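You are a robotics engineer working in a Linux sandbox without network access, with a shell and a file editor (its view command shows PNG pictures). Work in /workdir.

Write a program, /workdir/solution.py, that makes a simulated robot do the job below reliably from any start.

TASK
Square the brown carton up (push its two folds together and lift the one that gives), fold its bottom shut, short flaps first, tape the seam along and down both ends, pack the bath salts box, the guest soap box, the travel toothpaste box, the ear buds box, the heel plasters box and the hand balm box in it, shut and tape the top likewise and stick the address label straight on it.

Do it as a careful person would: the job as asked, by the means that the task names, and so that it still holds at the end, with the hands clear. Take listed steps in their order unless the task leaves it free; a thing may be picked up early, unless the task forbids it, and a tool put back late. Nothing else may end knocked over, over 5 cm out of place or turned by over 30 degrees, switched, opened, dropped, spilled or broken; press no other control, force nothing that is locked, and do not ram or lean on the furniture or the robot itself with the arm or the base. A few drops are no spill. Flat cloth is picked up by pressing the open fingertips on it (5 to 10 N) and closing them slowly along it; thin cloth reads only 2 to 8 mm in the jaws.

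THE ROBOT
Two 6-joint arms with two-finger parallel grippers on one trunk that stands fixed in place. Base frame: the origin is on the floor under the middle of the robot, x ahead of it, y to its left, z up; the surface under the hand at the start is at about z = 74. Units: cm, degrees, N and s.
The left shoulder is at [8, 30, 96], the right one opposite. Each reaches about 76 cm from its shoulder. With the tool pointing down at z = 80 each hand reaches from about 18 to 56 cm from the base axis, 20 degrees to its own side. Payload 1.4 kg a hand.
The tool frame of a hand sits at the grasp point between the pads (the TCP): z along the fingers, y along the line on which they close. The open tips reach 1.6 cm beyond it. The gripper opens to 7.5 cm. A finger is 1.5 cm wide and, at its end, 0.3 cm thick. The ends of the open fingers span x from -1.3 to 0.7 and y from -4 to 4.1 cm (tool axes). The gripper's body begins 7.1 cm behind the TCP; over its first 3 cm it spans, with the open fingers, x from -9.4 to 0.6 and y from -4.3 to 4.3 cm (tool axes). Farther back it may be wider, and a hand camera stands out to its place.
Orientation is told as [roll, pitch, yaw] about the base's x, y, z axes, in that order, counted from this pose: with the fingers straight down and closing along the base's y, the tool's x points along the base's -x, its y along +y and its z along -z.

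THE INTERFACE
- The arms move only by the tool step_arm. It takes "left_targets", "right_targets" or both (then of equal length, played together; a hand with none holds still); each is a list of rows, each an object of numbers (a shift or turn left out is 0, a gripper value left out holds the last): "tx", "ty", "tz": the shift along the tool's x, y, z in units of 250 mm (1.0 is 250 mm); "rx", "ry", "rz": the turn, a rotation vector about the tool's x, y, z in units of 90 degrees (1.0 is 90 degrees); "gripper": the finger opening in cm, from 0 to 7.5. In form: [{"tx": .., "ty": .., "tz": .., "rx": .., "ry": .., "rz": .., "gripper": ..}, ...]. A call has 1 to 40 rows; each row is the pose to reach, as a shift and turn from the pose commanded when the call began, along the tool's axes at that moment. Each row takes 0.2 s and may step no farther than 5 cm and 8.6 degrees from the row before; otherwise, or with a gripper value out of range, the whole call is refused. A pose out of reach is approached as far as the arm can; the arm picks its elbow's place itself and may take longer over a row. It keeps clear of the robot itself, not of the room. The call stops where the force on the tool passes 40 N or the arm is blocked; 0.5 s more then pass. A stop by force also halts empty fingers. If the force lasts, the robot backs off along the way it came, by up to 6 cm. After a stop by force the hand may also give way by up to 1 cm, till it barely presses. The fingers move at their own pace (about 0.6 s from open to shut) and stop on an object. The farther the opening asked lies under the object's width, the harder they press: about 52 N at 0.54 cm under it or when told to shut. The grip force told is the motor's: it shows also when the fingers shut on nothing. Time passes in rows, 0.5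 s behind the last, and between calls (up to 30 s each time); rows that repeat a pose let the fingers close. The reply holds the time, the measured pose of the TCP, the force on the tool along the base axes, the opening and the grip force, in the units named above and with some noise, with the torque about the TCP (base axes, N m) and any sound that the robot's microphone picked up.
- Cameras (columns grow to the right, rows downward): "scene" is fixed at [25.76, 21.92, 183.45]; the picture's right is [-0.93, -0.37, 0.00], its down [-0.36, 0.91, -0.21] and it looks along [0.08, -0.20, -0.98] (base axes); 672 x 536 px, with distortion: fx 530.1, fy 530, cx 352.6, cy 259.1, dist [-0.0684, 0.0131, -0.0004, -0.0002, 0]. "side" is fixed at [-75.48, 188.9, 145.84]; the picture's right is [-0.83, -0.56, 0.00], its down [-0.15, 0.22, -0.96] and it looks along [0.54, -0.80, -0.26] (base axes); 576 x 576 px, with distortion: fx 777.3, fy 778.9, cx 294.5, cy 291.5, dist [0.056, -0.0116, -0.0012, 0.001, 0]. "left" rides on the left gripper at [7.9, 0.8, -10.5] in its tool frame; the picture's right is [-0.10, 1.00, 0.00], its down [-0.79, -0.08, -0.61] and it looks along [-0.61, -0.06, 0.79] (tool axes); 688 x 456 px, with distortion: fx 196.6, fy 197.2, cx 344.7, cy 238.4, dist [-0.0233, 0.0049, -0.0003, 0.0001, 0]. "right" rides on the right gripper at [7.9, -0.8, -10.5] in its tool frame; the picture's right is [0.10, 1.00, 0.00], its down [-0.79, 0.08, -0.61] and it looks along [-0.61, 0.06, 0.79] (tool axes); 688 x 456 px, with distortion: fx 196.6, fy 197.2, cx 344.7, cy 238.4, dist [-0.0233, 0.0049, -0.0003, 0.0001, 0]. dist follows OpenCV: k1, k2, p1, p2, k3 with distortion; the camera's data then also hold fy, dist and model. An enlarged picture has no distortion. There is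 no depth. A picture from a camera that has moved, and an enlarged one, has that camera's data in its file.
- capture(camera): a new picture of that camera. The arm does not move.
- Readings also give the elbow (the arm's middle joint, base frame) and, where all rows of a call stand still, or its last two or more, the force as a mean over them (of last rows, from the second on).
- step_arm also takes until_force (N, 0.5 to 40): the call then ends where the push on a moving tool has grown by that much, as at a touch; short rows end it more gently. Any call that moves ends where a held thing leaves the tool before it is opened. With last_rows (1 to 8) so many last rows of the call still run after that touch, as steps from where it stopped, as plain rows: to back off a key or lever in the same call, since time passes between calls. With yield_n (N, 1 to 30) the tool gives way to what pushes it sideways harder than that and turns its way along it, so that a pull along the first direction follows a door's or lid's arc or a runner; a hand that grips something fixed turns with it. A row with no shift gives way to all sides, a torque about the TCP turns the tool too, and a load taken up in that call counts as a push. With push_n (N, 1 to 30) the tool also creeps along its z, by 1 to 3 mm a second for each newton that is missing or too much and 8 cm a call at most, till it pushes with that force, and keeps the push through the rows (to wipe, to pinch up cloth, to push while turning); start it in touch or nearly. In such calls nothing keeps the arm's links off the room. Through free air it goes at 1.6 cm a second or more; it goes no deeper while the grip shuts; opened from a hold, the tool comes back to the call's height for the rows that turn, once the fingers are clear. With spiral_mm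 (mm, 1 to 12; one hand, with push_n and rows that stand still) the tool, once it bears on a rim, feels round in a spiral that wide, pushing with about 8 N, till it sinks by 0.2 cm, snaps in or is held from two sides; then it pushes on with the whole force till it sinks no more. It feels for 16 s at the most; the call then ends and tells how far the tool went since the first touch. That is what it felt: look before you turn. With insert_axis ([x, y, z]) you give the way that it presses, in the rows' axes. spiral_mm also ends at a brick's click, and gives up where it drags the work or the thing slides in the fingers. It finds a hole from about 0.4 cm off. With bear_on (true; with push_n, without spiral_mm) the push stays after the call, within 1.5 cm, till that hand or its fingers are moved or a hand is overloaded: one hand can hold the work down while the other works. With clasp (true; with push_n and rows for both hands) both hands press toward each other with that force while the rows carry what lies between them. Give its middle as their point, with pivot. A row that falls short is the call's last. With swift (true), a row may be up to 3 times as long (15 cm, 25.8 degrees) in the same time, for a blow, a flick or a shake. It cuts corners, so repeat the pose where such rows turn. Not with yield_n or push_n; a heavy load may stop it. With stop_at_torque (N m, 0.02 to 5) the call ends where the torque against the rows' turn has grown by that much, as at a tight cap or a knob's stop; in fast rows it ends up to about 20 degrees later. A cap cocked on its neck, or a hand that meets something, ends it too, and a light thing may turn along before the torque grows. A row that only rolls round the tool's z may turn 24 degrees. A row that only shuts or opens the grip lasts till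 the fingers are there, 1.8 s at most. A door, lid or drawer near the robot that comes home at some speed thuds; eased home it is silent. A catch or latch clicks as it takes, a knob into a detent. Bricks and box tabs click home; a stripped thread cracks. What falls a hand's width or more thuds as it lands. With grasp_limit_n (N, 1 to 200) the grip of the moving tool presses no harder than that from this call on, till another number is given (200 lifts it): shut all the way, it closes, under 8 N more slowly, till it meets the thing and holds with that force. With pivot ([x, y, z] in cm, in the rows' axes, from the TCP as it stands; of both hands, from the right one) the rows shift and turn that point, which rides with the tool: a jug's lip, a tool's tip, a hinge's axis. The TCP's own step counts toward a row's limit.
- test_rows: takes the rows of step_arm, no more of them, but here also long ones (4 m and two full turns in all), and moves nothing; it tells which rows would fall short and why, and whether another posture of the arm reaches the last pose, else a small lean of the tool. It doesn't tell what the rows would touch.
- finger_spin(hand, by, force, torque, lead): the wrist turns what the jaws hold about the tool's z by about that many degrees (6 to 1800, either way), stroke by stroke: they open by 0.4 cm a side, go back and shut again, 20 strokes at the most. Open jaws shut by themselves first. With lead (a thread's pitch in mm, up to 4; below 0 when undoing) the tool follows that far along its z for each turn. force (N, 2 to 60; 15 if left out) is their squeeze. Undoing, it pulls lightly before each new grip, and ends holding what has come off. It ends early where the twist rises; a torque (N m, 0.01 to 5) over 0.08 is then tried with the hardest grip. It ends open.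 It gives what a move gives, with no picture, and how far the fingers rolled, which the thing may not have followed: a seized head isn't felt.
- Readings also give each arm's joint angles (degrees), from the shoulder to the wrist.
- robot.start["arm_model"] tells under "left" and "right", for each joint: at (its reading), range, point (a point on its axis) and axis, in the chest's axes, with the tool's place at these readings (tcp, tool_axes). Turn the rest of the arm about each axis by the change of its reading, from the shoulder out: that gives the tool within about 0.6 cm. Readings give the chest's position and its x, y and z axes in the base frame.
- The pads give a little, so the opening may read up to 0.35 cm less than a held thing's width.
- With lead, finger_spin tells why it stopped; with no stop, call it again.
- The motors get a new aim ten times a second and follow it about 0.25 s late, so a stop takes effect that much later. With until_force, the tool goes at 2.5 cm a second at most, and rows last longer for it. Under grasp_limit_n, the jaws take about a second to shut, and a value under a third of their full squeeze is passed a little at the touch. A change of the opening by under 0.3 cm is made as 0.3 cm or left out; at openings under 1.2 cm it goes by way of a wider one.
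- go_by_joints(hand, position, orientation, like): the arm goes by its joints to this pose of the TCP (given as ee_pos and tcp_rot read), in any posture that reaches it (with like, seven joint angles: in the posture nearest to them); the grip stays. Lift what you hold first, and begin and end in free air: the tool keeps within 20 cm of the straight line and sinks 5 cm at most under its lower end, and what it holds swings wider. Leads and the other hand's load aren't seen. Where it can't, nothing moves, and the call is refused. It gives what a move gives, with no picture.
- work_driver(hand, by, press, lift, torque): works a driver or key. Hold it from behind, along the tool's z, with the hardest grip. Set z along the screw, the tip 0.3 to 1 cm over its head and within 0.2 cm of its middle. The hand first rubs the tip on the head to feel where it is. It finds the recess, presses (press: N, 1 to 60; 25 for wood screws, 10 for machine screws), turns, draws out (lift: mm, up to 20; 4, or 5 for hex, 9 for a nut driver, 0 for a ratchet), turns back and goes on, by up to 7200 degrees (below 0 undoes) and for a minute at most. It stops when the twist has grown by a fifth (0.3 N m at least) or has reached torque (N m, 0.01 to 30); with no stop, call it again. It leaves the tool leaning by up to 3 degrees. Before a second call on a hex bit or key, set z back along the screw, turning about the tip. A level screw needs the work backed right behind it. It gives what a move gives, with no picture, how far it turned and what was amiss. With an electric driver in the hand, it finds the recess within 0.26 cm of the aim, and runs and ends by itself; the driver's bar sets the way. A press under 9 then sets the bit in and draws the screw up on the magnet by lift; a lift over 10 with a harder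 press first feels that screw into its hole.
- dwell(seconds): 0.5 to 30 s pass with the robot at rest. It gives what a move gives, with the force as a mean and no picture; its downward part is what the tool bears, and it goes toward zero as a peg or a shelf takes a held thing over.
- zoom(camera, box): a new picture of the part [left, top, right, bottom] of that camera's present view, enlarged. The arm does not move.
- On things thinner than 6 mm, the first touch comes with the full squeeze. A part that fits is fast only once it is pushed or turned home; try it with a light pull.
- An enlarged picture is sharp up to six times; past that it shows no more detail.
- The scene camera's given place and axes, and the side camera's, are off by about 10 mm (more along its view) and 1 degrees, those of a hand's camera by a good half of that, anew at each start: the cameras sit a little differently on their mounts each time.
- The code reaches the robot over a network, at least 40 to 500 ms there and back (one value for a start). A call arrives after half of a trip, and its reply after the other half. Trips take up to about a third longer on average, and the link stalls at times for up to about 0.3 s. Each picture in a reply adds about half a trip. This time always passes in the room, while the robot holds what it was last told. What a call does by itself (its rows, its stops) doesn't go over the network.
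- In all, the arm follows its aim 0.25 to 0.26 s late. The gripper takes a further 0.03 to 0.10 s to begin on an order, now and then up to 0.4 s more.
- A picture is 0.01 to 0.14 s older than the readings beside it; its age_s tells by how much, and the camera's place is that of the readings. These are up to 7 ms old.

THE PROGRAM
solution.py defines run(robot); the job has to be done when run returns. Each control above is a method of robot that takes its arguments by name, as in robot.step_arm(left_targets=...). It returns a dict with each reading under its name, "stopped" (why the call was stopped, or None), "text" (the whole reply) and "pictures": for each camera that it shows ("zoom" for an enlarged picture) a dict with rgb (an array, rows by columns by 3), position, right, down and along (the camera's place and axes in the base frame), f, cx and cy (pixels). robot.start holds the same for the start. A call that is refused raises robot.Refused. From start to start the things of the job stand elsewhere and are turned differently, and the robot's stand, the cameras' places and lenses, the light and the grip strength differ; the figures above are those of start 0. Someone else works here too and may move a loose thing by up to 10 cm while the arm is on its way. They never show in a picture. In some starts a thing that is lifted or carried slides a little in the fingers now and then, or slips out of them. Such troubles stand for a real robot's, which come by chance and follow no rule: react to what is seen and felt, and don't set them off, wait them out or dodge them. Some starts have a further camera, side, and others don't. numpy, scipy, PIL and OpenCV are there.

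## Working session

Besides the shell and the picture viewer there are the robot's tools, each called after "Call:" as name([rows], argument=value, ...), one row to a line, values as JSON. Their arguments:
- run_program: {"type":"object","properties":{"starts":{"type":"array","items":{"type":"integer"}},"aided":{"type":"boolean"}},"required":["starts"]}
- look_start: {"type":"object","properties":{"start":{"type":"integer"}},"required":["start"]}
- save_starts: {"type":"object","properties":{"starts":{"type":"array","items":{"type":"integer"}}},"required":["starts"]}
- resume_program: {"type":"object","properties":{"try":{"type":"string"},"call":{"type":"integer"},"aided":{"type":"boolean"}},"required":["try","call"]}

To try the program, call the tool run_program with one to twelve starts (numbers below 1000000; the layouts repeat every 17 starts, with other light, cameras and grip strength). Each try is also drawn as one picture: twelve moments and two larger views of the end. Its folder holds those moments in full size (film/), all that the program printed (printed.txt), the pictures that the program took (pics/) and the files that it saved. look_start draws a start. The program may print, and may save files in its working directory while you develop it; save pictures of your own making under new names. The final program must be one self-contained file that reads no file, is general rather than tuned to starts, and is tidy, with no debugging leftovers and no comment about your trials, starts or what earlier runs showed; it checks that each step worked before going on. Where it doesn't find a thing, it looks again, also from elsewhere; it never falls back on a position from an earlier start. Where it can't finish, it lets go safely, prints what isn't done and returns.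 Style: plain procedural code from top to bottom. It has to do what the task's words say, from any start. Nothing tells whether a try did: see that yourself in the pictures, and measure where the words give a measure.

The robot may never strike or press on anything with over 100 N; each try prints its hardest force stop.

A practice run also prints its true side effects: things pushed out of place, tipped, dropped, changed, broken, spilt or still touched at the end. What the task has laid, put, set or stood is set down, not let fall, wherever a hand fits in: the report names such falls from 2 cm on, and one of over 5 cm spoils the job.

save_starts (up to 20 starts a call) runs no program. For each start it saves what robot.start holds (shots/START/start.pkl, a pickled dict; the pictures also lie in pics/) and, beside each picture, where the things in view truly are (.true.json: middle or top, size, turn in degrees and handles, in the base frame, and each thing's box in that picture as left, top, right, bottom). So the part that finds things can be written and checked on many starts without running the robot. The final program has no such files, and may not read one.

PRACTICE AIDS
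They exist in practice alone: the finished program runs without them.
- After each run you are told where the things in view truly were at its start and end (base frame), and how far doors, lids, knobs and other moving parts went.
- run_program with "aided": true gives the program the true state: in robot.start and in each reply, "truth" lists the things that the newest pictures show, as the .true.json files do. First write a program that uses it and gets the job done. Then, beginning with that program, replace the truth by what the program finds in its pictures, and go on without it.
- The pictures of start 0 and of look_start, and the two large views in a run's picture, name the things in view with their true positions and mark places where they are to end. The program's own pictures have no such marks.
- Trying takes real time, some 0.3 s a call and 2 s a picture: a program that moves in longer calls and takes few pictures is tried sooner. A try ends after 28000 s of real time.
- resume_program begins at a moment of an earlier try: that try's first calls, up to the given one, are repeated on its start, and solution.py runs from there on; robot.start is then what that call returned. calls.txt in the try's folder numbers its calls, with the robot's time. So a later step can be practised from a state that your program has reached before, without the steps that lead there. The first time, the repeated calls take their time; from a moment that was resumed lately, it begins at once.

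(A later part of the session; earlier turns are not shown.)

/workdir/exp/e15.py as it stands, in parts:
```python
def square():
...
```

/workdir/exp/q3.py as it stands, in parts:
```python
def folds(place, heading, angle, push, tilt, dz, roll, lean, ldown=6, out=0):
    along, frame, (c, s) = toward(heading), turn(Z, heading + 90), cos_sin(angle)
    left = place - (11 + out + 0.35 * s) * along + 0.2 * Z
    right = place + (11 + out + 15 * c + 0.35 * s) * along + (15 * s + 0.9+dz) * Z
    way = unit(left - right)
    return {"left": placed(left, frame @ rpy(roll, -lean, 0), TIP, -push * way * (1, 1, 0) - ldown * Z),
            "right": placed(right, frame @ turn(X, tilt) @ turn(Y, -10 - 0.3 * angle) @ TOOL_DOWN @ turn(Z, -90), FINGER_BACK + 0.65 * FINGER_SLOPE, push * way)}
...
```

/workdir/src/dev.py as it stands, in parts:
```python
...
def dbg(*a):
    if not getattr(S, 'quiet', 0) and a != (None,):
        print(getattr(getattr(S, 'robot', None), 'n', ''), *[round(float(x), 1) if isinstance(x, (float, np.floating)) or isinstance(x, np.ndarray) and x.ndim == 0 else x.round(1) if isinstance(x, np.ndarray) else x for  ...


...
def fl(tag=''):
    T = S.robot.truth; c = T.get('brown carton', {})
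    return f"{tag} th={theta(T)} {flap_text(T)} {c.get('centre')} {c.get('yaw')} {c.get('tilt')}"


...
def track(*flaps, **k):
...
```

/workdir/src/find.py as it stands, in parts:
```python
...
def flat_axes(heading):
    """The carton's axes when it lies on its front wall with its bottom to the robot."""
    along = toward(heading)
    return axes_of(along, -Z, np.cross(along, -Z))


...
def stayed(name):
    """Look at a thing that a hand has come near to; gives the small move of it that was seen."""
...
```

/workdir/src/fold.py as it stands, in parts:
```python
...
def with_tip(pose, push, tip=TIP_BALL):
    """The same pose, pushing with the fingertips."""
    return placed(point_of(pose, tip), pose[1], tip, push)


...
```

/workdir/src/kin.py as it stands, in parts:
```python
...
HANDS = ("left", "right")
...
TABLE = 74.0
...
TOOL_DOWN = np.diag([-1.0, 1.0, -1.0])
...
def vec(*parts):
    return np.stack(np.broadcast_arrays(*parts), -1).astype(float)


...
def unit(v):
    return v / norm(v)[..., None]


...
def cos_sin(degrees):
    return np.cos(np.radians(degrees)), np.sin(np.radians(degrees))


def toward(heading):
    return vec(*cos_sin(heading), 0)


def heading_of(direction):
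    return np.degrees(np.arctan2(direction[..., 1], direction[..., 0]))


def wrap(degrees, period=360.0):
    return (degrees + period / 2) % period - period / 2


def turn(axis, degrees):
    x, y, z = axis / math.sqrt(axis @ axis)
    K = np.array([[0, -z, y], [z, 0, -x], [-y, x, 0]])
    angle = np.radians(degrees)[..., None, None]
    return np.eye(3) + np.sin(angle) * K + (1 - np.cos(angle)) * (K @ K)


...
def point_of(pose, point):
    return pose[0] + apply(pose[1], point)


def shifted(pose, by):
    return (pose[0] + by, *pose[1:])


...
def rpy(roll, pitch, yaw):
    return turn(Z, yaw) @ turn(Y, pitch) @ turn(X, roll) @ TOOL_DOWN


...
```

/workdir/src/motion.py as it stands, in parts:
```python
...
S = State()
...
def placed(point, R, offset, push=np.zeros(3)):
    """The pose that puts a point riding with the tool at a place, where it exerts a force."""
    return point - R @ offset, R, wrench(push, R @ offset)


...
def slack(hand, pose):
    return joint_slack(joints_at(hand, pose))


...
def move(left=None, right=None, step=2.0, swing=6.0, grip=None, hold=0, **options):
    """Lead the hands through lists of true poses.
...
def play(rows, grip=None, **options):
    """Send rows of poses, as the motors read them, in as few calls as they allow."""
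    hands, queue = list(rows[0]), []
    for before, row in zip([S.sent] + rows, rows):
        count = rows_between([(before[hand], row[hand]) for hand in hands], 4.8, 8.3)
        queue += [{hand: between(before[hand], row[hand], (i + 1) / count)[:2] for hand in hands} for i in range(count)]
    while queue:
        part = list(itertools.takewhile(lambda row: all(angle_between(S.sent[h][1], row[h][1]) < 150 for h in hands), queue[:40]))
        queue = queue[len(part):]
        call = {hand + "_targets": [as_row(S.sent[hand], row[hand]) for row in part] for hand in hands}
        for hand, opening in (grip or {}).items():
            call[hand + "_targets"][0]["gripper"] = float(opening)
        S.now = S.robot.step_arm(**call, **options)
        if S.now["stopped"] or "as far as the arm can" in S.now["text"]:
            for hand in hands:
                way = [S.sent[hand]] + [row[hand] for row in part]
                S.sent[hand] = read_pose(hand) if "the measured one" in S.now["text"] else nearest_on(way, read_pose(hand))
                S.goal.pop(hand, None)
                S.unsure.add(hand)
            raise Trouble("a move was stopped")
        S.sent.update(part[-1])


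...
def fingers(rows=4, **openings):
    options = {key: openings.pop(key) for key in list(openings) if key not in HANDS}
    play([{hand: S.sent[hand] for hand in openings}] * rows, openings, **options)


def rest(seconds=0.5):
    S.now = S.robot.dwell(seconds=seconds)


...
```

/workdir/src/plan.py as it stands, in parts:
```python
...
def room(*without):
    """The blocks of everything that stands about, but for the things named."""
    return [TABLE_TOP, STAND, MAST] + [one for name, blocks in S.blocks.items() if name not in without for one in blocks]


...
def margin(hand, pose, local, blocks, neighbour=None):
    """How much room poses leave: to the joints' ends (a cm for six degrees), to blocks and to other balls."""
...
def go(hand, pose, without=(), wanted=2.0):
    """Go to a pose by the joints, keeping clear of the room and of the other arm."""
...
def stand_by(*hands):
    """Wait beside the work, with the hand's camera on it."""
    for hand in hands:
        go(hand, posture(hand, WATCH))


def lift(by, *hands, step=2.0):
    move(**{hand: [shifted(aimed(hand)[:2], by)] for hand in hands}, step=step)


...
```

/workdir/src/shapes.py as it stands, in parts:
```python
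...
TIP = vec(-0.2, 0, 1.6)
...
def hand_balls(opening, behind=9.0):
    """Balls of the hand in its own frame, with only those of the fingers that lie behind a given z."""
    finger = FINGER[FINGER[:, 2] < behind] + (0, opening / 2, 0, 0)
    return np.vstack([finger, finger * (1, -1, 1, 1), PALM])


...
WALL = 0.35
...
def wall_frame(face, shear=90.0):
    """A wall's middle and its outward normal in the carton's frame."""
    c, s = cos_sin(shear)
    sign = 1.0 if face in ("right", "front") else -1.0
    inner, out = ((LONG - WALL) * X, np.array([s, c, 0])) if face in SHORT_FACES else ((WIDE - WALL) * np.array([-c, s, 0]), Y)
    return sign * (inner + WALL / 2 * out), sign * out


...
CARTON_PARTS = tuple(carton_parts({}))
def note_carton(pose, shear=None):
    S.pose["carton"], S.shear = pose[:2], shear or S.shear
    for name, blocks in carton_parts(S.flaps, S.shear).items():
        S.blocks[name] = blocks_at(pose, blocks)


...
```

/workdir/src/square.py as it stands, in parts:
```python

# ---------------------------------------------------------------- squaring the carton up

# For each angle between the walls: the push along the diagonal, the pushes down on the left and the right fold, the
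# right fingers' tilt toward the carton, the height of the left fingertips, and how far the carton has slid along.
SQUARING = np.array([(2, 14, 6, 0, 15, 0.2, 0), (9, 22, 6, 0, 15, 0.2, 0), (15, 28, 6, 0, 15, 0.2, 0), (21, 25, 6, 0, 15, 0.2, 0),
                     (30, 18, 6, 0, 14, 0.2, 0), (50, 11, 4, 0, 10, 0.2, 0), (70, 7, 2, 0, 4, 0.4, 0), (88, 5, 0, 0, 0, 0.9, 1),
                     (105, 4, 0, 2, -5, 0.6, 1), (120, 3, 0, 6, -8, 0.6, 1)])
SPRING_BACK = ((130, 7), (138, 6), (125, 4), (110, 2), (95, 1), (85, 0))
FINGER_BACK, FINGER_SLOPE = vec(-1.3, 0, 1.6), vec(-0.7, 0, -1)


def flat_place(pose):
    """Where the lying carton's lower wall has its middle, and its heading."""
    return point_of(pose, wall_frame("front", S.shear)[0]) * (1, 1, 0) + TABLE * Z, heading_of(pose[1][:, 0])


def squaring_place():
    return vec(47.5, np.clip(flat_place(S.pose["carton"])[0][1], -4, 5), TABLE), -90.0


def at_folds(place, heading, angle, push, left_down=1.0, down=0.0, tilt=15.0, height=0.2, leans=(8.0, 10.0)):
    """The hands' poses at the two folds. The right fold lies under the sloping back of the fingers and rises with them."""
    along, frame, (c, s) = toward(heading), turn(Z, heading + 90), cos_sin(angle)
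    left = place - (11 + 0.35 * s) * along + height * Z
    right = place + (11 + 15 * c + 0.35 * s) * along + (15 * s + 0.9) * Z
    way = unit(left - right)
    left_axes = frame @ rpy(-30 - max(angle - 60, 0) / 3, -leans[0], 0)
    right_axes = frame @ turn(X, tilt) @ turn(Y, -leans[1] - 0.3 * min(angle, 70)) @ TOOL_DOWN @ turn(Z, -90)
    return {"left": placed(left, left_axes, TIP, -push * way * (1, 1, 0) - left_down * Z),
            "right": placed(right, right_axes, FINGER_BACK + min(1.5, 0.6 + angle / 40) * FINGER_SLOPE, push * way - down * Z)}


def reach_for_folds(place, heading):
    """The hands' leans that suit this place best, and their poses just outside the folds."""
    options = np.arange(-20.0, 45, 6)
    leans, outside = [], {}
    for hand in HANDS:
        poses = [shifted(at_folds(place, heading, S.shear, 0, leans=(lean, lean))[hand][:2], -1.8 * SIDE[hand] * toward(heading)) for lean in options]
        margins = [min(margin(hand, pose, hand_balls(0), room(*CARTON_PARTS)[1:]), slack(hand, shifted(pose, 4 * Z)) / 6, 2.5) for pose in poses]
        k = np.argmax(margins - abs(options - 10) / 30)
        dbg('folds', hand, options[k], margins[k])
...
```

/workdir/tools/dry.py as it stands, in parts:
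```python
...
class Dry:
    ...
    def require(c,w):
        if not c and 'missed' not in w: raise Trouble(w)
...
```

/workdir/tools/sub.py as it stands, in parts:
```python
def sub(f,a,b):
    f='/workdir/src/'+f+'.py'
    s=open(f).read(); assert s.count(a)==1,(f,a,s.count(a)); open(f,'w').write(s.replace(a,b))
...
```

```bash
cd /workdir && cat src/dev.py
```

```text
# ---------------------------------------------------------------- DEV harness
import pickle, os, traceback, time
from PIL import Image
np.set_printoptions(precision=2, suppress=True, linewidth=200, legacy="1.25")
cs = cos_sin


class Counter:
    def __init__(self, robot, n=0):
        self._r = robot; self.n = n; self.start = robot.start; self.Refused = robot.Refused
        self.truth = {}; self.union = {}
        self._t(robot.start)

    def _t(self, r):
        if r.get("truth"):
            self.truth = {k: t for k, t in self.truth.items() if "now" not in t}
        for t in r.get("truth") or []:
            self.truth[t["name"]] = self.union[t["name"]] = t

    def __getattr__(self, name):
        f = getattr(self._r, name)
        def call(**k):
            try:
                r = f(**k)
            finally:
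                self.n += 1
            self._t(r)
            for key in r:
                if "sound" in key or "heard" in key: print(f"  [call {self.n} {key}: {r[key]}]")
            if r.get("stopped"):
                print(f"  [call {self.n} {name}: {r['stopped'][:70]} F {r.get('left_ft_force')} {r.get('right_ft_force')}]")
            for l in r.get("text", "").split("\n"):
                if name != "test_rows" and any(w in l for w in ("short", "clear of", "reach")): print(f"  [call {self.n} text: {l[:250]}]")
            return r
        return call


def checkpoint(name):
    d = {k: v for k, v in S.__dict__.items() if k != "robot"}
    d["now"] = {k: v for k, v in S.now.items() if k not in ("pictures", "truth")}
    d.pop("debug", None)
    if "wide" in d: d["wide"] = {k: dict(p, rgb=np.zeros(p["rgb"].shape[:2] + (0,), np.uint8)) for k, p in S.wide.items()}
    pickle.dump((S.robot.n, d), open(f"ck_{name}.pkl", "wb"))
    print(f"== checkpoint {name} at call {S.robot.n} t={S.now['clock']}")


def dev_begin(robot, resume=None):
    if resume:
        n, d = pickle.loads(resume)
        S.__dict__.update(d)
        S.robot = Counter(robot, n)
        for k in ('carried', 'pose', 'blocks', 'flaps', 'held', 'grip'): S.__dict__.setdefault(k, {})
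        S.__dict__.setdefault('unsure', set())
        S.__dict__.setdefault('lead', {h: np.zeros(6) for h in HANDS})
        S.load = {h: l for h, l in S.__dict__.get('load', {}).items() if l[0]}
    else:
        begin(Counter(robot)); S.flaps = {}


def show(tag="", hands=HANDS):
    for h in hands:
        p, R = where(h); a = aimed(h)
        print(f"{S.robot.n} {tag} {h[0]} tip={(p + R @ TIP).round(1)} lag={(a[0] - p).round(1)} F={force(h).round(0)} gap={gap(h)}".replace("  ", " "))


def project_dev(pic, P):
    A = np.array([pic["right"], pic["down"], pic["along"]])
    c = (np.atleast_2d(P) - pic["position"]) @ A.T
    x = c[:, :2] / c[:, 2:]
    if "dist" in pic:
        r2 = (x ** 2).sum(1, keepdims=True)
        x = x * (1 + pic["dist"][0] * r2 + pic["dist"][1] * r2 ** 2)
    return x * pic["f"] + [pic["cx"], pic["cy"]]


def snap(name, centre=None, size=40, cams=("scene", "side")):
    """Save enlarged pictures round a point."""
    ims = []
    for cam in cams:
        if cam in ("left", "right"):
            ims.append(S.robot.capture(camera=cam)["pictures"][cam]["rgb"]); continue
        if cam not in S.cams:
            continue
        c = S.cams[cam]
        u = project_dev(c, centre)[0]
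        w = size / np.linalg.norm(np.array(centre) - c["position"]) * c["f"] / 2
        H, W = c["shape"]
        u = np.clip(u, [w, w * 0.8], [W - w, H - w * 0.8])
        box = [int(max(0, u[0] - w)), int(max(0, u[1] - w * 0.8)), int(min(W, u[0] + w)), int(min(H, u[1] + w * 0.8))]
        ims.append(S.robot.zoom(camera=cam, box=box)["pictures"]["zoom"]["rgb"])
    ims = [cv2.resize(i, (int(i.shape[1] * 480 / i.shape[0]), 480), interpolation=cv2.INTER_AREA) for i in ims]
    Image.fromarray(np.hstack(ims)).save(f"s_{name}.png")


def dev_cams(robot):
    S.cams = {k: dict({a: b for a, b in p.items() if a != "rgb"}, shape=p["rgb"].shape[:2]) for k, p in robot.start["pictures"].items() if k in ("scene", "side")}


def close_up(name, hand, point, size):
    """Enlarged hand camera picture round a point."""
    c = S.robot.capture(camera=hand)["pictures"][hand]
    u = project_dev(c, point)[0]
    w = size / np.linalg.norm(np.array(point) - c["position"]) * c["f"] / 2
    H, W = c["rgb"].shape[:2]
    box = [int(max(0, u[0] - w)), int(max(0, u[1] - w * 0.75)), int(min(W, u[0] + w)), int(min(H, u[1] + w * 0.75))]
    try:
        z = S.robot.zoom(camera=hand, box=box)["pictures"]["zoom"]
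    except Exception as e:
        print("zoom failed", box, e); z = c
    Image.fromarray(z["rgb"]).save(f"s_{name}.png")
    return z


def theta(T):
    for k, t in T.items():
        if k.endswith("left wall") or k.endswith("right wall"): return t["now"]
        if k.endswith("back wall"): return round(180 - t["now"], 1)


def desc(hand, P):
    z = P[1][:, 2]
    return f"(hd {heading_of(z):.0f} lean {np.degrees(np.arccos(-z[2])):.0f} q {joints_at(hand, P)[3:].round(0)})"


def peek(name, hand, eye, target, size):
    """dev: hand camera close-up from a place"""
    cam = vec(7.9, 0.8 * SIDE[hand], -10.5)
    R = ORIENTATIONS[ORIENTATIONS @ unit(vec(0.05, 0, 1)) @ unit(target - eye) > 0.96]
    poses = eye - R @ cam, R
    m = margin(hand, poses, riding(hand), room(), body_balls(other(hand), where(other(hand)), riding(other(hand))))
    k = m.argmax(); print('peek', name, m[k].round(1))
    if m[k] > 0.3:
        go(hand, pick(poses, k)); close_up(name, hand, target, size)


NAMES = {'brown carton': 'carton', 'red tape gun': 'gun', 'address label': 'label', 'packing leaflet': 'leaflet'}


def errors(T=None, only=None):
    out = []
    for k, t in (T or S.robot.truth).items():
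        n = NAMES.get(k, k)
        if n not in THINGS or only and n not in only: continue
        if n not in S.pose: out.append(n[:5] + ' MISSING'); continue
        p, R = S.pose[n]
        if n == 'carton': p = point_of((p, R), wall_frame('front', S.shear)[0])
        e = p - t['centre']; out.append(f"{n[:5]} {e[0]:.1f},{e[1]:.1f},{wrap(heading_of(R[:,0])-t['yaw'],180 if 'box' in n else 360):.0f}")
    return '|'.join(sorted(out))


_make_view = make_view
REC = []


def make_view(camera, picture):
    """dev: keep every picture for offline work"""
    if REC is not None and hasattr(S.robot, 'n'):
        REC.append(dict(camera=camera, n=S.robot.n, pic=dict(picture, rgb=cv2.imencode('.png', picture['rgb'])[1]), now={k: v for k, v in S.now.items() if k not in ('pictures', 'truth', 'text')}))
    return _make_view(camera, picture)


def force(hand):
    return np.array(S.now[hand + "_ft_force"], float)


def dbg(*a):
    if not getattr(S, 'quiet', 0) and a != (None,):
        print(getattr(getattr(S, 'robot', None), 'n', ''), *[round(float(x), 1) if isinstance(x, (float, np.floating)) or isinstance(x, np.ndarray) and x.ndim == 0 else x.round(1) if isinstance(x, np.ndarray) else x for x in a])


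CHEAT = set()


def flap_text(T):
    return " ".join("".join(w[0] for w in k.split()[2:4]) + f"={t['now']:.0f}" for k, t in sorted(T.items()) if 'now' in t and 'flap' in k and abs(t['now']) > 0.7)


def fl(tag=''):
    T = S.robot.truth; c = T.get('brown carton', {})
    return f"{tag} th={theta(T)} {flap_text(T)} {c.get('centre')} {c.get('yaw')} {c.get('tilt')}"


def carton_truth(T):
    A = []; B = []; th = theta(T) or S.shear; flaps = {}
    if 'brown carton' in T: A.append(wall_frame('front', th)[0]); B.append(T['brown carton']['centre'])
    for w in SHORT_FACES + LONG_FACES:
        if f'brown carton {w} wall' in T: A.append(wall_frame(w, th)[0]); B.append(T[f'brown carton {w} wall']['centre'])
        for e in ENDS:
            t = T.get(f'brown carton {w} {e} flap')
            if t: A.append(flap_frame(w, e, 0, th)[0]); B.append(t['pivot']); flaps[w, e] = t['now']
    if 'brown carton inside' in T: A.append(wall_frame('front', th)[0] + vec(0, -7.675, -4.5)); B.append(T['brown carton inside']['top'])
    A = np.array(A); B = np.array(B)
    if len(A) < 3 or np.linalg.svd(A - A.mean(0))[1][1] < 2:
        return None
    R = Rotation.align_vectors(B - B.mean(0), A - A.mean(0))[0].as_matrix()
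    return (B.mean(0) - R @ A.mean(0), R), th, flaps


def carton_error(true, pose=None, shear=None, flaps=None):
    if not true: return 'no truth'
    (O, R), th, fa = true
    pose = pose or S.pose['carton']; shear = shear or S.shear; flaps = S.flaps if flaps is None else flaps
    e = pose[0] - O
    return (f"({e[0]:.1f},{e[1]:.1f},{e[2]:.1f}) hd {wrap(heading_of(pose[1][:, 0]) - heading_of(R[:, 0])):.1f} sh {shear - th:.0f} " +
            " ".join(k[0][0] + k[1][0] + f"{flaps.get(k, 0) - a:+.0f}" for k, a in sorted(fa.items()) if abs(flaps.get(k, 0) - a) > 3))


def state_copy():
    import copy
    d = {k: v for k, v in S.__dict__.items() if k not in ("robot", "now", "wide")}
    return copy.deepcopy(d)


def dump(name, **more):
    pickle.dump(dict(rec=REC[:], truth=dict(S.robot.union), **more), open(f'rec_{S.robot.n:04d}_{name}.pkl', 'wb')); REC.clear()


_track, _relocate, _look_in_hand = track, relocate, look_in_hand


def track(*flaps, **k):
    if not hasattr(S.robot, 'union'): return _track(*flaps, **k)
    S.robot.union = {}; REC.clear(); prior = state_copy(); result = None
    try:
        result = _track(*flaps, **k)
    except Trouble:
        if 'carton' not in CHEAT: raise
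    finally:
        true = carton_truth(S.robot.union)
        dump('track', prior=prior, flaps=flaps)
    if true:
        (O, R), th, fa = true
        print(f"{S.robot.n} TRACK true {O.round(1)} hd {heading_of(R[:, 0]):.0f} up {R[2].round(2)} th {th:.0f} {flap_text(S.robot.union)} | prior {carton_error(true, prior['pose'].get('carton'), prior['shear'], prior['flaps'])} | seen {carton_error(true)} {result and np.round(result, 2)}")
        if 'carton' in CHEAT:
            S.flaps.update(fa); note_carton((O, R), th)
    else:
        print(S.robot.n, 'TRACK no truth', result, fl())
    return result


def relocate(name):
    if name == 'carton' or not hasattr(S.robot, 'union'): return _relocate(name)
    S.robot.union = {}; REC.clear(); prior = state_copy()
    result = _relocate(name)
    print(S.robot.n, 'SEEN', errors(S.robot.union, [name]), 'moved', norm(S.pose[name][0] - prior['pose'].get(name, S.pose[name])[0]).round(1))
    dump('relocate', prior=prior, thing=name)
    return result


def look_in_hand(hand):
    S.robot.union = {}; REC.clear(); prior = state_copy(); name = S.held[hand]
    _look_in_hand(hand)
    t = {NAMES.get(k, k): t for k, t in S.robot.union.items()}.get(name)
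    at = lambda grip: compose(where(hand), invert(grip))
    if t: print(S.robot.n, 'INHAND', name, 'prior', (at(prior['grip'][hand])[0] - t['centre']).round(1), 'seen', (at(S.grip[hand])[0] - t['centre']).round(1), 'turned', angle_between(prior['grip'][hand][1], S.grip[hand][1]).round(1))
    dump('hand', prior=prior, hand=hand)


def gt(tag=''):
    """roller place in seam coordinates, by the readings"""
    t = seam_direction(); o = roller_spot(0, 0); B = np.array([t, np.cross(Z, t), Z])
    G = compose(where('right'), invert(S.grip['right']))
    beta = np.degrees(np.arctan2(-G[1][:, 0] @ t, -G[1][2, 0]))
    c = S.robot.truth.get('brown carton', {})
    return f"{tag} roller {(B @ (point_of(G, ROLLER) - o)).round(1)} b={beta:.0f} C {c.get('centre')} {c.get('yaw')}"


def contents():
    D = invert(deck()); out = []
    for n in BOX_SIZES:
        t = S.robot.union.get(n)
        if t and norm(point_of(D, np.array(t['centre']))) < 14: out.append(f"{n[:5]} {point_of(D, np.array(t['centre'])).round(1)} {wrap(t['yaw'] - heading_of(deck()[1][:, 0]), 180):.0f} {t.get('tilt')}")
    return 'in: ' + ' | '.join(out)


def run_steps(until=None):
    """dev: the steps one after the other, with a checkpoint after each"""
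    if 'step' not in S.__dict__:
        begin_seeing(); S.step = 0
    while S.step < (until or len(STEPS)):
        what, step, *args = STEPS[S.step]
        t = time.process_time()
        step(*args)
        if S.step == 0: print(errors()); REC.clear()
        S.step += 1
        print(f'DONE {what} cpu {time.process_time() - t:.0f}', end=' '); checkpoint(f'{S.step:02d}')
```

```bash
cd /workdir && cat src/pack.py src/label.py
```

```text
# ---------------------------------------------------------------- moving and packing the boxes

# Each box's slot, in the order of packing: x, y, the height of what lies under it, and its turn.
# Tall boxes stay near the middle, clear of the short flaps as these swing in.
SLOTS = {"heel plasters box": (7.0, 3.5, 0.0, 0), "travel toothpaste box": (-4.8, -3.1, 0.0, 0), "guest soap box": (6.5, -2.3, 0.0, 0),
         "bath salts box": (-1.1, 3.5, 0.0, 0), "hand balm box": (-0.7, -4.3, 2.8, 0), "ear buds box": (-0.5, 2.9, 4.0, 90)}
FLOOR, RELEASE_HEIGHT, BOX_SQUEEZE = -4.5, 1.2, 14


def box_size(name):
    return np.array(BOX_SIZES[name])


def box_block(name, pose):
    return block(pose[0], box_size(name) / 2, pose[1])


def box_balls(name):
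    """Balls along a box's edges, in its own frame."""
    half = box_size(name) / 2 - 0.3
    steps = vec(*grid(np.linspace(-1, 1, 7), (-1, 0, 1), (-1, 1)))
    return np.array([(*(step * half), 0.3) for step in steps if (abs(step) == 1).sum() > 1])


def box_grips(name):
    """Ways to hold a box from above, in its own frame: anywhere along it, leaning, and across either side that fits."""
    length, width, height = box_size(name)
    place, lean, yaw = grid(np.linspace(-1, 1, 7), range(-72, 73, 6), range(0, 360, 180 if length > 6 else 90))
    R = aim(yaw, lean)
    tip = toward(yaw) * (place * (np.where(yaw % 180, width, length) / 2 - 1.5))[:, None] + (height / 2 - 1.4) * Z
    return tip - R @ TIP, R


def grip_width(name, grip):
    return abs(grip[1][..., 1]) @ box_size(name)


def swayed(pose, grips, yaws, tilts):
    """The box's poses when it is turned a little about the grip, as the jaws will set it straight, and what that costs."""
    yaw, tilt = grid(yaws, tilts)
    across = axes_of(np.cross(grips[1][:, :, 1], Z), grips[1][:, :, 1], Z)[:, None]
    R = across @ turn(Z, yaw) @ turn(X, tilt) @ transposed(across)
    pivot = point_of(grips, TIP)[:, None] * (1, 1, 0)
    return compose(pose, (pivot - apply(R, pivot), R)), abs(yaw) / 45 + abs(tilt) / 25


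def best_of_each(poses, scores):
    chosen = np.arange(len(scores)), scores.argmax(1)
    return pick(poses, chosen), scores[chosen]


def table_options(hand, name, pose, grips, yaws=(0,), tilts=(0,)):
    """For each grip the hand's best pose at a box on the table, and its score."""
    boxes, cost = swayed(pose, grips, yaws, tilts)
    poses = compose(boxes, (grips[0][:, None], grips[1][:, None]))
    local = hand_balls(7.0)
    margins = np.minimum.reduce([margin(hand, poses, local, room(name)[1:]), slack(hand, shifted(poses, 4 * Z)) / 6 + 0.5])
    fine = margins > -1
    balls = moved(local, pick(poses, fine))
    margins[fine] = np.minimum.reduce([margins[fine], 0.8 + clearance(balls, [TABLE_TOP]), 1.0 + 2 * clearance(balls, [box_block(name, pose)])])
    # Where the jaws meet the box askew, both have to land well short of its ends.
    seen = compose(invert(pose), poses)
    skew = np.minimum(abs(seen[1][..., :2, 1]).min(-1), 0.7)
    lengthwise = abs(np.cross(grips[1][:, :, 1], Z))
    to_end = (lengthwise * (box_size(name) / 2 - abs(point_of(grips, TIP)))).sum(-1)[:, None]
    short = 1.4 + grip_width(name, grips)[:, None] / 2 * skew / np.sqrt(1 - skew ** 2) - to_end
    return best_of_each(poses, np.minimum(margins, 1.5) - cost - 4 * np.maximum(short, 0))


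def deck():
    """The open carton's frame for packing: at its floor, x to the robot's right."""
    along = -seam_direction()
    return S.pose["carton"][0] + FLOOR * Z, axes_of(along, np.cross(Z, along), Z)


def slot_pose(name, above=0.0):
    x, y, z, yaw = SLOTS[name]
    return compose(deck(), (vec(x, y, z + above + box_size(name)[2] / 2), turn(Z, yaw)))


def shaft(*without):
    """The room's blocks, with the open carton's walls and flaps made thick outward."""
    rim = HIGH + FLAP - FLOOR
    walls = [block(side * (inner + 1.2) + rim / 2 * Z, (LONG + WIDE - inner + 1) * (1 - abs(side) - Z) + 1.2 * abs(side) + rim / 2 * Z)
             for axis, inner in ((X, LONG - WALL), (Y, WIDE - WALL)) for side in (axis, -axis)]
    return room(*CARTON_PARTS, *without) + blocks_at(deck(), walls)


def slot_options(name, grips):
    """For each grip the right hand's best pose to let go of a box in its slot, and its score."""
    boxes, cost = swayed(slot_pose(name, RELEASE_HEIGHT), grips, (0,), range(-24, 25, 3))
    poses = compose(boxes, (grips[0][:, None], grips[1][:, None]))
    margins = np.minimum(margin("right", poses, hand_balls(grip_width(name, grips).max() + 0.7), shaft(name)),
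                         slack("right", shifted(poses, 5 * Z)) / 6 + 0.5)
    return best_of_each(poses, np.minimum(margins, 1.5) - 0.2 * cost - 0.03 * norm(grips[0][:, None, :2]))


def way_out(pose, local, blocks, height):
    """Poses that take the right hand up out of the carton, each where it has most room."""
    rng, path = np.random.default_rng(0), [pose[:2]]
    shifts, spins = rng.normal(0, 0.45, (300, 3)) * (1, 1, 0), rng.normal(0, 0.055, (300, 3))
    while path[-1][0][2] < height:
        options = path[-1][0] + 1.2 * Z + shifts, from_rotvec(spins) @ path[-1][1]
        margins = margin("right", options, local, blocks)
        path.append(pick(options, np.argmax(np.minimum(margins, 2.5) - 0.1 * norm(shifts) - norm(spins))))
    return path


def take_box(hand, name, pose, grip):
    fingers(**{hand: 7.0})
    go(hand, shifted(pose, 4 * Z))
    pose = compose(stayed(name), pose)
    move(**{hand: [shifted(pose, 3 * Z), pose]}, step=1.0, hold=1)
    fingers(7, **{hand: 0}, grasp_limit_n=BOX_SQUEEZE)
    dbg('gap', gap(hand), grip_width(name, grip))
    require(abs(gap(hand) - grip_width(name, grip)) < 0.6, f"the fingers missed the {name}")
    take_up(hand, name, grip, box_balls(name))
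    lift(4 * Z, hand, step=1.0)


def plan_shift(name, targets):
    """The hand, grip, poses and target with which a box is best taken to one of some places on the table, and the score."""
    grips, plans = box_grips(name), []
    for hand in HANDS:
        takes, scores = table_options(hand, name, S.pose[name], grips, (0, -12, 12, -24, 24, -36, 36), (0, -10, 10, -20, 20, -30, 30))
        best = np.argsort(0.1 * norm(grips[0][:, :2]) - scores)[:100]
        for (target, worth), half_turn in itertools.product(targets if scores.max() > -1.5 else (), (0, 180)):
            target = target[0], target[1] @ turn(Z, half_turn)
            sets, also = table_options(hand, name, target, pick(grips, best))
            total = scores[best] + worth + 0.3 * also + 3 * np.minimum(also, 0.5) - 0.1 * norm(grips[0][best, :2])
            k = total.argmax()
            plans.append((total[k], hand, pick(grips, best[k]), pick(takes, best[k]), pick(sets, k), target))
            dbg(plans.append(plans.pop() + (scores[best[k]], also[k], worth)))
    require(plans, f"no hand reaches the {name}")
    return max(plans, key=lambda plan: plan[0])


def shift_box(name, targets):
    _, hand, grip, taking, setting, target, *info = plan_shift(name, targets)
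    dbg('shift', name, hand, np.array(info), desc(hand, taking), desc(hand, setting), target[0])
    take_box(hand, name, taking, grip)
    go(hand, shifted(setting, 3 * Z))
    move(**{hand: [with_tip(setting, -1.5 * Z)]}, step=0.8, hold=1)
    let_go(hand, target, 7.0)
    lift(4 * Z, hand)
    stand_by(hand)
    relocate(name)


def lying(name, x, y, yaw):
    return vec(x, y, TABLE + box_size(name)[2] / 2), turn(Z, yaw)


def plan_packing(name, pose, grips, releases, scores):
    """The grip and the poses with which the right hand best takes a box from a pose to its slot, and what that loses."""
    plans = []
    for half_turn in (0, 180):
        takes, also = table_options("right", name, (pose[0], pose[1] @ turn(Z, half_turn)), grips)
        total = 3 * (scores - scores.max()) + np.minimum(also - 1.0, 0) + 1.0
        k = total.argmax()
        plans.append((total[k], pick(grips, k), pick(takes, k), pick(releases, k)))
    return max(plans, key=lambda plan: plan[0])


def slot_choices(name):
    grips = box_grips(name)
    releases, scores = slot_options(name, grips)
    best = np.argsort(-scores)[:30]
    return pick(grips, best), pick(releases, best), scores[best]


def staging_places(name, choices):
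    places = [lying(name, *place) for place in zip(*grid((40, 44, 48), (3, 7, 11), range(0, 180, 20)))]
    places = [place for place in places if clearance(moved(box_balls(name), place), room(name)[1:]) > 1.5]
    return [(place, plan_packing(name, place, *choices)[0]) for place in places]


def pack_box(name):
    relocate(name)
    choices = slot_choices(name)
    if plan_packing(name, S.pose[name], *choices)[0] < 0.5:
        shift_box(name, staging_places(name, choices))
    score, grip, taking, release = plan_packing(name, S.pose[name], *choices)
    dbg('pack', name, score, choices[2][0], grip[0], desc('right', taking), desc('right', release))
    take_box("right", name, taking, grip)
    rim = S.pose["carton"][0][2] + HIGH + FLAP
    way_in = way_out(release, riding("right"), shaft(), rim + 8)[::-1]
    go("right", way_in[0])
    look_in_hand("right")
    move(right=way_in[1:], step=1.0, swing=4.0, hold=1)
    opening = grip_width(name, grip) + 0.7
    let_go("right", slot_pose(name), opening)
    move(right=way_out(release, hand_balls(opening), shaft(name), rim + 3)[1:], step=1.5)
    stand_by("right")
    track()
    dbg(contents())


def work_area():
    """Blocks over the places that the carton, the gun and the hands will need."""
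    area = [block((49, -8, TABLE), (17, 19, 6)), block((48, -9, TABLE), (26, 8, 6), turn(Z, -29)),
            block(PACKING_SPOT[0], (15, 12, 6), turn(Z, PACKING_SPOT[1])), block((44, 7, TABLE), (10, 10, 6))]
    start, end = flat_place(S.pose["carton"]), squaring_place()
    for t in (0, 0.5, 1) if S.shear < 55 else ():
        place, heading = start[0] + t * (end[0] - start[0]), start[1] + t * wrap(end[1] - start[1])
        area += [block(place + 7.5 * toward(heading), half, turn(Z, heading)) for half in ((19.5, 13.2, 6), (23.5, 8, 6))]
    return area


def stays_in_reach(name, pose):
    """Whether a hand can take a box from this pose once the carton stands open for packing."""
    def best():
        return max(table_options(hand, name, pose, box_grips(name), (0, -24, 24), (0, -20, 20))[1].max() for hand in HANDS)

    return supposing(standing(*PACKING_SPOT[0][:2], PACKING_SPOT[1], "top"), best, {(face, "bottom"): 90.0 for face in SHORT_FACES + LONG_FACES}) > 0


def free_places(name):
    """Poses for a box beside the work, where the table is seen to be bare, and what each is worth."""
    view, found = shoot("scene")[0], []
    for x, y in zip(*grid(range(20, 70, 4), range(-60, 61, 4))):
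        hand = "left" if y > 0 else "right"
        pose = lying(name, x, y, heading_of(vec(x, y, 0) - arm_base(hand)))
        balls = moved(box_balls(name), pose)
        bare = colour_votes([view], vec(*np.meshgrid(x + np.arange(-4, 5), y + np.arange(-4, 5)), TABLE), "table")[..., 0].mean()
        free = min(clearance(balls, room(name)[1:]) - 2, clearance(balls, work_area()))
        if free > 0.5 and bare > 0.7 and x > S.near_edge + 2:
            found.append((pose, min(free, 3) / 3 - norm(pose[0] - S.pose[name][0]) / 50 - abs(norm(pose[0] - arm_base(hand)) - 48) / 30))
    return sorted(found, key=lambda one: -one[1])


def clear_away(name):
    """Move a box aside if it lies in the way of the work, or would get out of reach behind it."""
    if clearance(moved(box_balls(name), S.pose[name]), work_area()) < 0 or not stays_in_reach(name, S.pose[name]):
        relocate(name)
        places = free_places(name)
        sides = [[place for place in places if place[0][0][1] * side > 0][:6] for side in SIDE.values()]
        shift_box(name, [place for place in sides[0] + sides[1] if stays_in_reach(name, place[0])])


# ---------------------------------------------------------------- the address label

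LABEL_PINCH, LABEL_OFF_SEAM = -4.0, 3.8
LABEL_BALLS = np.array([(x, y, -0.3 * (y + 4), 1.5) for x in (-2.5, 2.5) for y in (-1.5, 1.5, 4.5)])


def label_place():
    """The label's pose on the shut carton: beside the seam and along it."""
    along = -seam_direction()
    return S.pose["carton"][0] + (HIGH + WALL / 2) * Z + LABEL_OFF_SEAM * np.cross(Z, along), axes_of(np.cross(along, Z), along, Z)


def take_label():
    """Pinch the end of the label that stands out of the feeder, and draw it off."""
    relocate("label")
    slant, lean, roll = grid(range(-40, 41, 5), (66, 72, 78), (90, -90))
    R = aim(90 + slant, lean, roll)
    grips, pose = (LABEL_PINCH * Y - R @ TIP, R), S.pose["label"]
    stages = [pose, shifted(pose, -11 * pose[1][:, 1] + Z), shifted(label_place(), 1.3 * Z)]
    margins = np.minimum.reduce([slack("left", compose(stage, grips)) / 6 for stage in stages]
                                + [margin("left", compose(stage, grips), hand_balls(3.0, -1.0), room("label")) for stage in stages[:2]])
    k = np.argmax(np.minimum(margins, 1.5) - abs(slant) / 60 + lean / 60)
    grip = pick(grips, k)
    dbg('label', margins[k], slant[k], lean[k], roll[k])
    fingers(left=3.0)
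    go("left", shifted(compose(pose, grip), -5 * pose[1][:, 1]))
    stayed("label")
    pose = S.pose["label"]
    move([compose(pose, grip)], step=0.8, hold=1)
    settle(left=compose(pose, grip))
    fingers(6, left=0)
    S.blocks["feeder"] = S.blocks["label"][1:]
    take_up("left", "label", grip, LABEL_BALLS)
    move([compose(shifted(pose, -back * pose[1][:, 1] + up * Z), grip) for back, up in ((3, 0.3), (11, 1), (13, 8))], step=0.6)


def stick_label():
    """Lay the label's free end on the carton, press it on, let go of the other end and wipe it all down."""
    target = label_place()
    pose = compose(shifted(target, 1.3 * Z), S.grip["left"])
    go("left", shifted(pose, 6 * Z))
    settle(left=shifted(pose, 6 * Z))
    lift(-6 * Z, "left", step=0.6)
    wipe = [target[1] @ vec(x, y - 2.5, 0) for x, y in ((0, -4.8), (2.4, -4.8), (2.4, 4.8), (0, 4.8), (-2.4, 4.8), (-2.4, -4.8))]
    press, least = best_touch("right", point_of(target, vec(0, 2.5, 0.5)), Z, body_balls("left", pose, hand_balls(2)), wipe)
    dbg('press', least, desc('right', press))
    fingers(right=0)
    go("right", shifted(press, 4 * Z))
    move(right=[press, with_tip(press, -12 * Z)], step=0.6, hold=2)
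    let_go("left", target, 1.6)
    del S.blocks["label"]
    move([shifted(pose, -4 * target[1][:, 1]), shifted(pose, -6 * target[1][:, 1] + 7 * Z)], step=0.8)
    stand_by("left")
    spots = [shifted(press, by) for by in wipe]
    move(right=[with_tip(spot, -8 * Z) for spot in spots] + [spots[-1], shifted(spots[-1], 4 * Z)], step=0.8)
    stand_by("right")
```

```bash
cd /workdir && cat > /tmp/e.py <<'EOF'
exec(open('/workdir/tools/sub.py').read())
open('/workdir/src/square.py','w').write('''

# ---------------------------------------------------------------- squaring the carton up

# For each angle between the walls: the push along the diagonal, the pushes down on the left and the right fold, the
# right fingers' tilt toward the carton, the height of the left fingertips, and how far the carton has slid along.
SQUARING = np.array([(9, 18, 6, 0, 15, 0.2, 0), (15, 22, 6, 0, 15, 0.2, 0), (21, 22, 6, 0, 15, 0.2, 0), (30, 18, 6, 0, 14, 0.2, 0),
                     (50, 11, 4, 0, 10, 0.2, 0), (70, 7, 2, 0, 4, 0.4, 0), (88, 5, 0, 0, 0, 0.9, 1), (105, 4, 0, 2, -5, 0.6, 1),
                     (120, 3, 0, 6, -8, 0.6, 1)])
SPRING_BACK = ((130, 7), (138, 6), (125, 4), (110, 2), (95, 1), (85, 0))
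PRYING = ((9, 13), (9, 16), (9, 19), (12, 23), (20, 24), (28, 20), (36, 15))
FINGER_BACK, FINGER_SLOPE = vec(-1.3, 0, 1.6), vec(-0.7, 0, -1)


def flat_place(pose):
    """Where the lying carton's lower wall has its middle, and its heading."""
    return point_of(pose, wall_frame("front", S.shear)[0]) * (1, 1, 0) + TABLE * Z, heading_of(pose[1][:, 0])


def note_flat(place, heading, shear):
    R = flat_axes(heading)
    note_carton((place + WALL / 2 * Z - R @ wall_frame("front", shear)[0], R), shear)


def squaring_place():
    return vec(47.5, np.clip(flat_place(S.pose["carton"])[0][1], -3, 3), TABLE), -90.0


def at_folds(place, heading, angle, push, left_down=1.0, down=0.0, tilt=15.0, height=0.2, leans=(8.0, 10.0), out=0.0, pry=None):
    """The hands' poses at the two folds. The right fold lies under the sloping back of the fingers and rises with them.

    To pry, the left hand is open and rolled by that much, so that its outer pad is a ramp under the left fold."""
    along, frame, (c, s) = toward(heading), turn(Z, heading + 90), cos_sin(angle)
    left = place - (11 + out + 0.35 * s) * along + height * Z
    right = place + (11 + out + 15 * c + 0.35 * s) * along + (15 * s + (0.4 if pry else 0.9)) * Z
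    way = unit(left - right)
    left_axes = frame @ (rpy(-pry, 0, 0) if pry else rpy(-30 - max(angle - 60, 0) / 3, -leans[0], 0))
    right_axes = frame @ turn(X, tilt) @ turn(Y, -leans[1] - 0.3 * min(angle, 70)) @ TOOL_DOWN @ turn(Z, -90)
    return {"left": placed(left, left_axes, TIP + 3.75 * bool(pry) * Y, -push * way * (1, 1, 0) - left_down * Z),
            "right": placed(right, right_axes, FINGER_BACK + min(1.5, 0.6 + angle / 40) * FINGER_SLOPE, push * way - down * Z)}


def reach_for_folds(place, heading):
    """The hands' leans that suit this place best, and their poses just outside the folds."""
    options = np.arange(-20.0, 45, 6)
    leans, outside = [], {}
    for hand in HANDS:
        poses = [at_folds(place, heading, S.shear, 0, leans=(lean, lean), out=1.8)[hand][:2] for lean in options]
        margins = [min(margin(hand, pose, hand_balls(0), room(*CARTON_PARTS)[1:]), slack(hand, shifted(pose, 4 * Z)) / 6, 2.5) for pose in poses]
        k = np.argmax(margins - abs(options - 10) / 30)
        dbg('folds', hand, options[k], margins[k])
        leans.append(options[k])
        outside[hand] = poses[k]
    return np.array(leans), outside


def move_both(rows, **options):
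    move(**{hand: [row[hand] for row in rows] for hand in HANDS}, **options)


def raised(row, by):
    return {hand: shifted(pose[:2], by * Z) for hand, pose in row.items()}


def slide_flat_carton(target):
    """Take the lying carton between the fingertips and slide it to a place and heading."""
    fingers(left=0, right=0)
    for hand, pose in raised(reach_for_folds(*flat_place(S.pose["carton"]))[1], 4).items():
        go(hand, pose)
    stayed("carton")
    place, heading = flat_place(S.pose["carton"])
    leans, outside = reach_for_folds(place, heading)
    move_both([raised(outside, 3), {hand: with_tip(pose, -3 * Z) for hand, pose in outside.items()}], step=0.8)
    move_both([at_folds(place + t * (target[0] - place), heading + t * wrap(target[1] - heading), S.shear, push * (1 - S.shear / 100),
                        leans=leans + t * ((8, 10) - leans)) for t, push in ((0, 6), (0, 12), (0.25, 12), (0.5, 12), (0.75, 12), (1, 12))],
              step=1.0, swing=3.0)
    note_flat(*target, S.shear)
    dbg(fl('slid'))


def pry_open(place, heading, roll, tilt, strength):
    """Push the folds of the flat carton together till it gapes."""
    def at(angle, push, down, out=0.0):
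        return at_folds(place, heading, angle, push, down, tilt=tilt, out=out, pry=roll)

    move_both([at_folds(place, heading, S.shear, 0, 0, out=out) for out in (0, 1.5)], step=1.0)
    lift(3 * Z, "left")
    move_both([raised(at(S.shear, 0, 0, 1.3), 3)], grip={"left": 7.5})
    move_both([at(S.shear, 0, 2.5, 1.3), at(S.shear, 8, 2.5)], step=0.8)
    for angle, push in PRYING:
        move_both([at(angle, strength * push, 6)], step=1.0, hold=1)
        dbg(fl(angle))
    rest(3.0)
    move_both([at(28, 6, 3), at(22, 0, 0), at(22, 0, 0, 2.0), raised(at(22, 0, 0, 3.0), 5)], step=1.0)
    note_flat(place, heading, 20.0)


def push_folds_together(place, heading):
    """Push the folds together, lift the right one and lead it on well past square, since the creases spring back."""
    slide = max(place[1] + 3, 0) * toward(heading)
    rows = [at_folds(place + slid * slide, heading, *stage) for *stage, slid in SQUARING[SQUARING[:, 0] >= S.shear - 3]]
    move_both([row for row in rows for _ in range(2)], step=1.0)
    dbg(fl('pushed'))
    move([shifted(rows[-1]["left"][:2], 14 * unit(Z - toward(heading)))])
    rows = [at_folds(place + slide, heading, angle, 0, 0, down, -8)["right"] for angle, down in SPRING_BACK]
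    move(right=[row for row in rows for _ in range(2)] + [shifted(rows[-1][:2], 5 * toward(heading) + 3 * Z)], step=1.0)
    note_flat(place + slide, heading, 88.0)


def square_up():
    track()
    for style in ((36, 12, 1.0), (42, 18, 1.1), (33, 6, 1.15), (39, 14, 1.2), (45, 10, 1.2), (36, 20, 1.2)):
        if S.shear > 55:
            return
        place = squaring_place()
        slide_flat_carton(place)
        if S.shear < 12:
            pry_open(*place, *style)
        else:
            push_folds_together(*place)
        stand_by(*HANDS)
        track()
    require(S.shear > 55, "the carton stays flat")
''')
sub('motion','''        if S.now["stopped"] or "as far as the arm can" in S.now["text"]:''','''        if S.now["stopped"] or "as far as the arm can" in S.now["text"]:''')
EOF
python3 /tmp/e.py; cat tools/sub.py; sed -n 400,420p runs/083_start5/calls.txt | cut -c1-200; grep -n "as far" -r runs/083_start5/printed.txt | head -3; cat exp/all.py; grep -n "def flat_axes" -A4 src/*.py
```

```text
def sub(f,a,b):
    f='/workdir/src/'+f+'.py'
    s=open(f).read(); assert s.count(a)==1,(f,a,s.count(a)); open(f,'w').write(s.replace(a,b))
def redef(f,name,new):
    import re
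    f='/workdir/src/'+f+'.py'; s=open(f).read()
    m=list(re.finditer(r'^def %s\(.*?(?=\n\n\n|\n\Z)'%name,s,flags=re.S|re.M)); assert len(m)==1,(name,len(m))
    open(f,'w').write(s[:m[0].start()]+new.strip('\n')+s[m[0].end():] if new else s[:m[0].start()]+s[m[0].end()+3:])
400 960.1 s step_arm
401 961.5 s step_arm
402 962.3 s step_arm
403 965.7 s step_arm
404 965.8 s zoom
405 965.9 s zoom
406 966.1 s zoom
407 968.3 s step_arm
408 979.5 s step_arm
409 985.3 s step_arm
410 988.1 s step_arm
411 992.7 s step_arm
412 998.3 s step_arm
413 1000.8 s step_arm
86:  [call 413 text: right hand out of reach, approached as far as the arm can: row 10 (row 10: the arm would meet the other arm; short by 0.6 cm and 0.0 degrees)]
def main():
    CHEAT.add('carton')
    run_steps()
src/find.py:107:def flat_axes(heading):
src/find.py-108-    """The carton's axes when it lies on its front wall with its bottom to the robot."""
src/find.py-109-    along = toward(heading)
src/find.py-110-    return axes_of(along, -Z, np.cross(along, -Z))
src/find.py-111-
```

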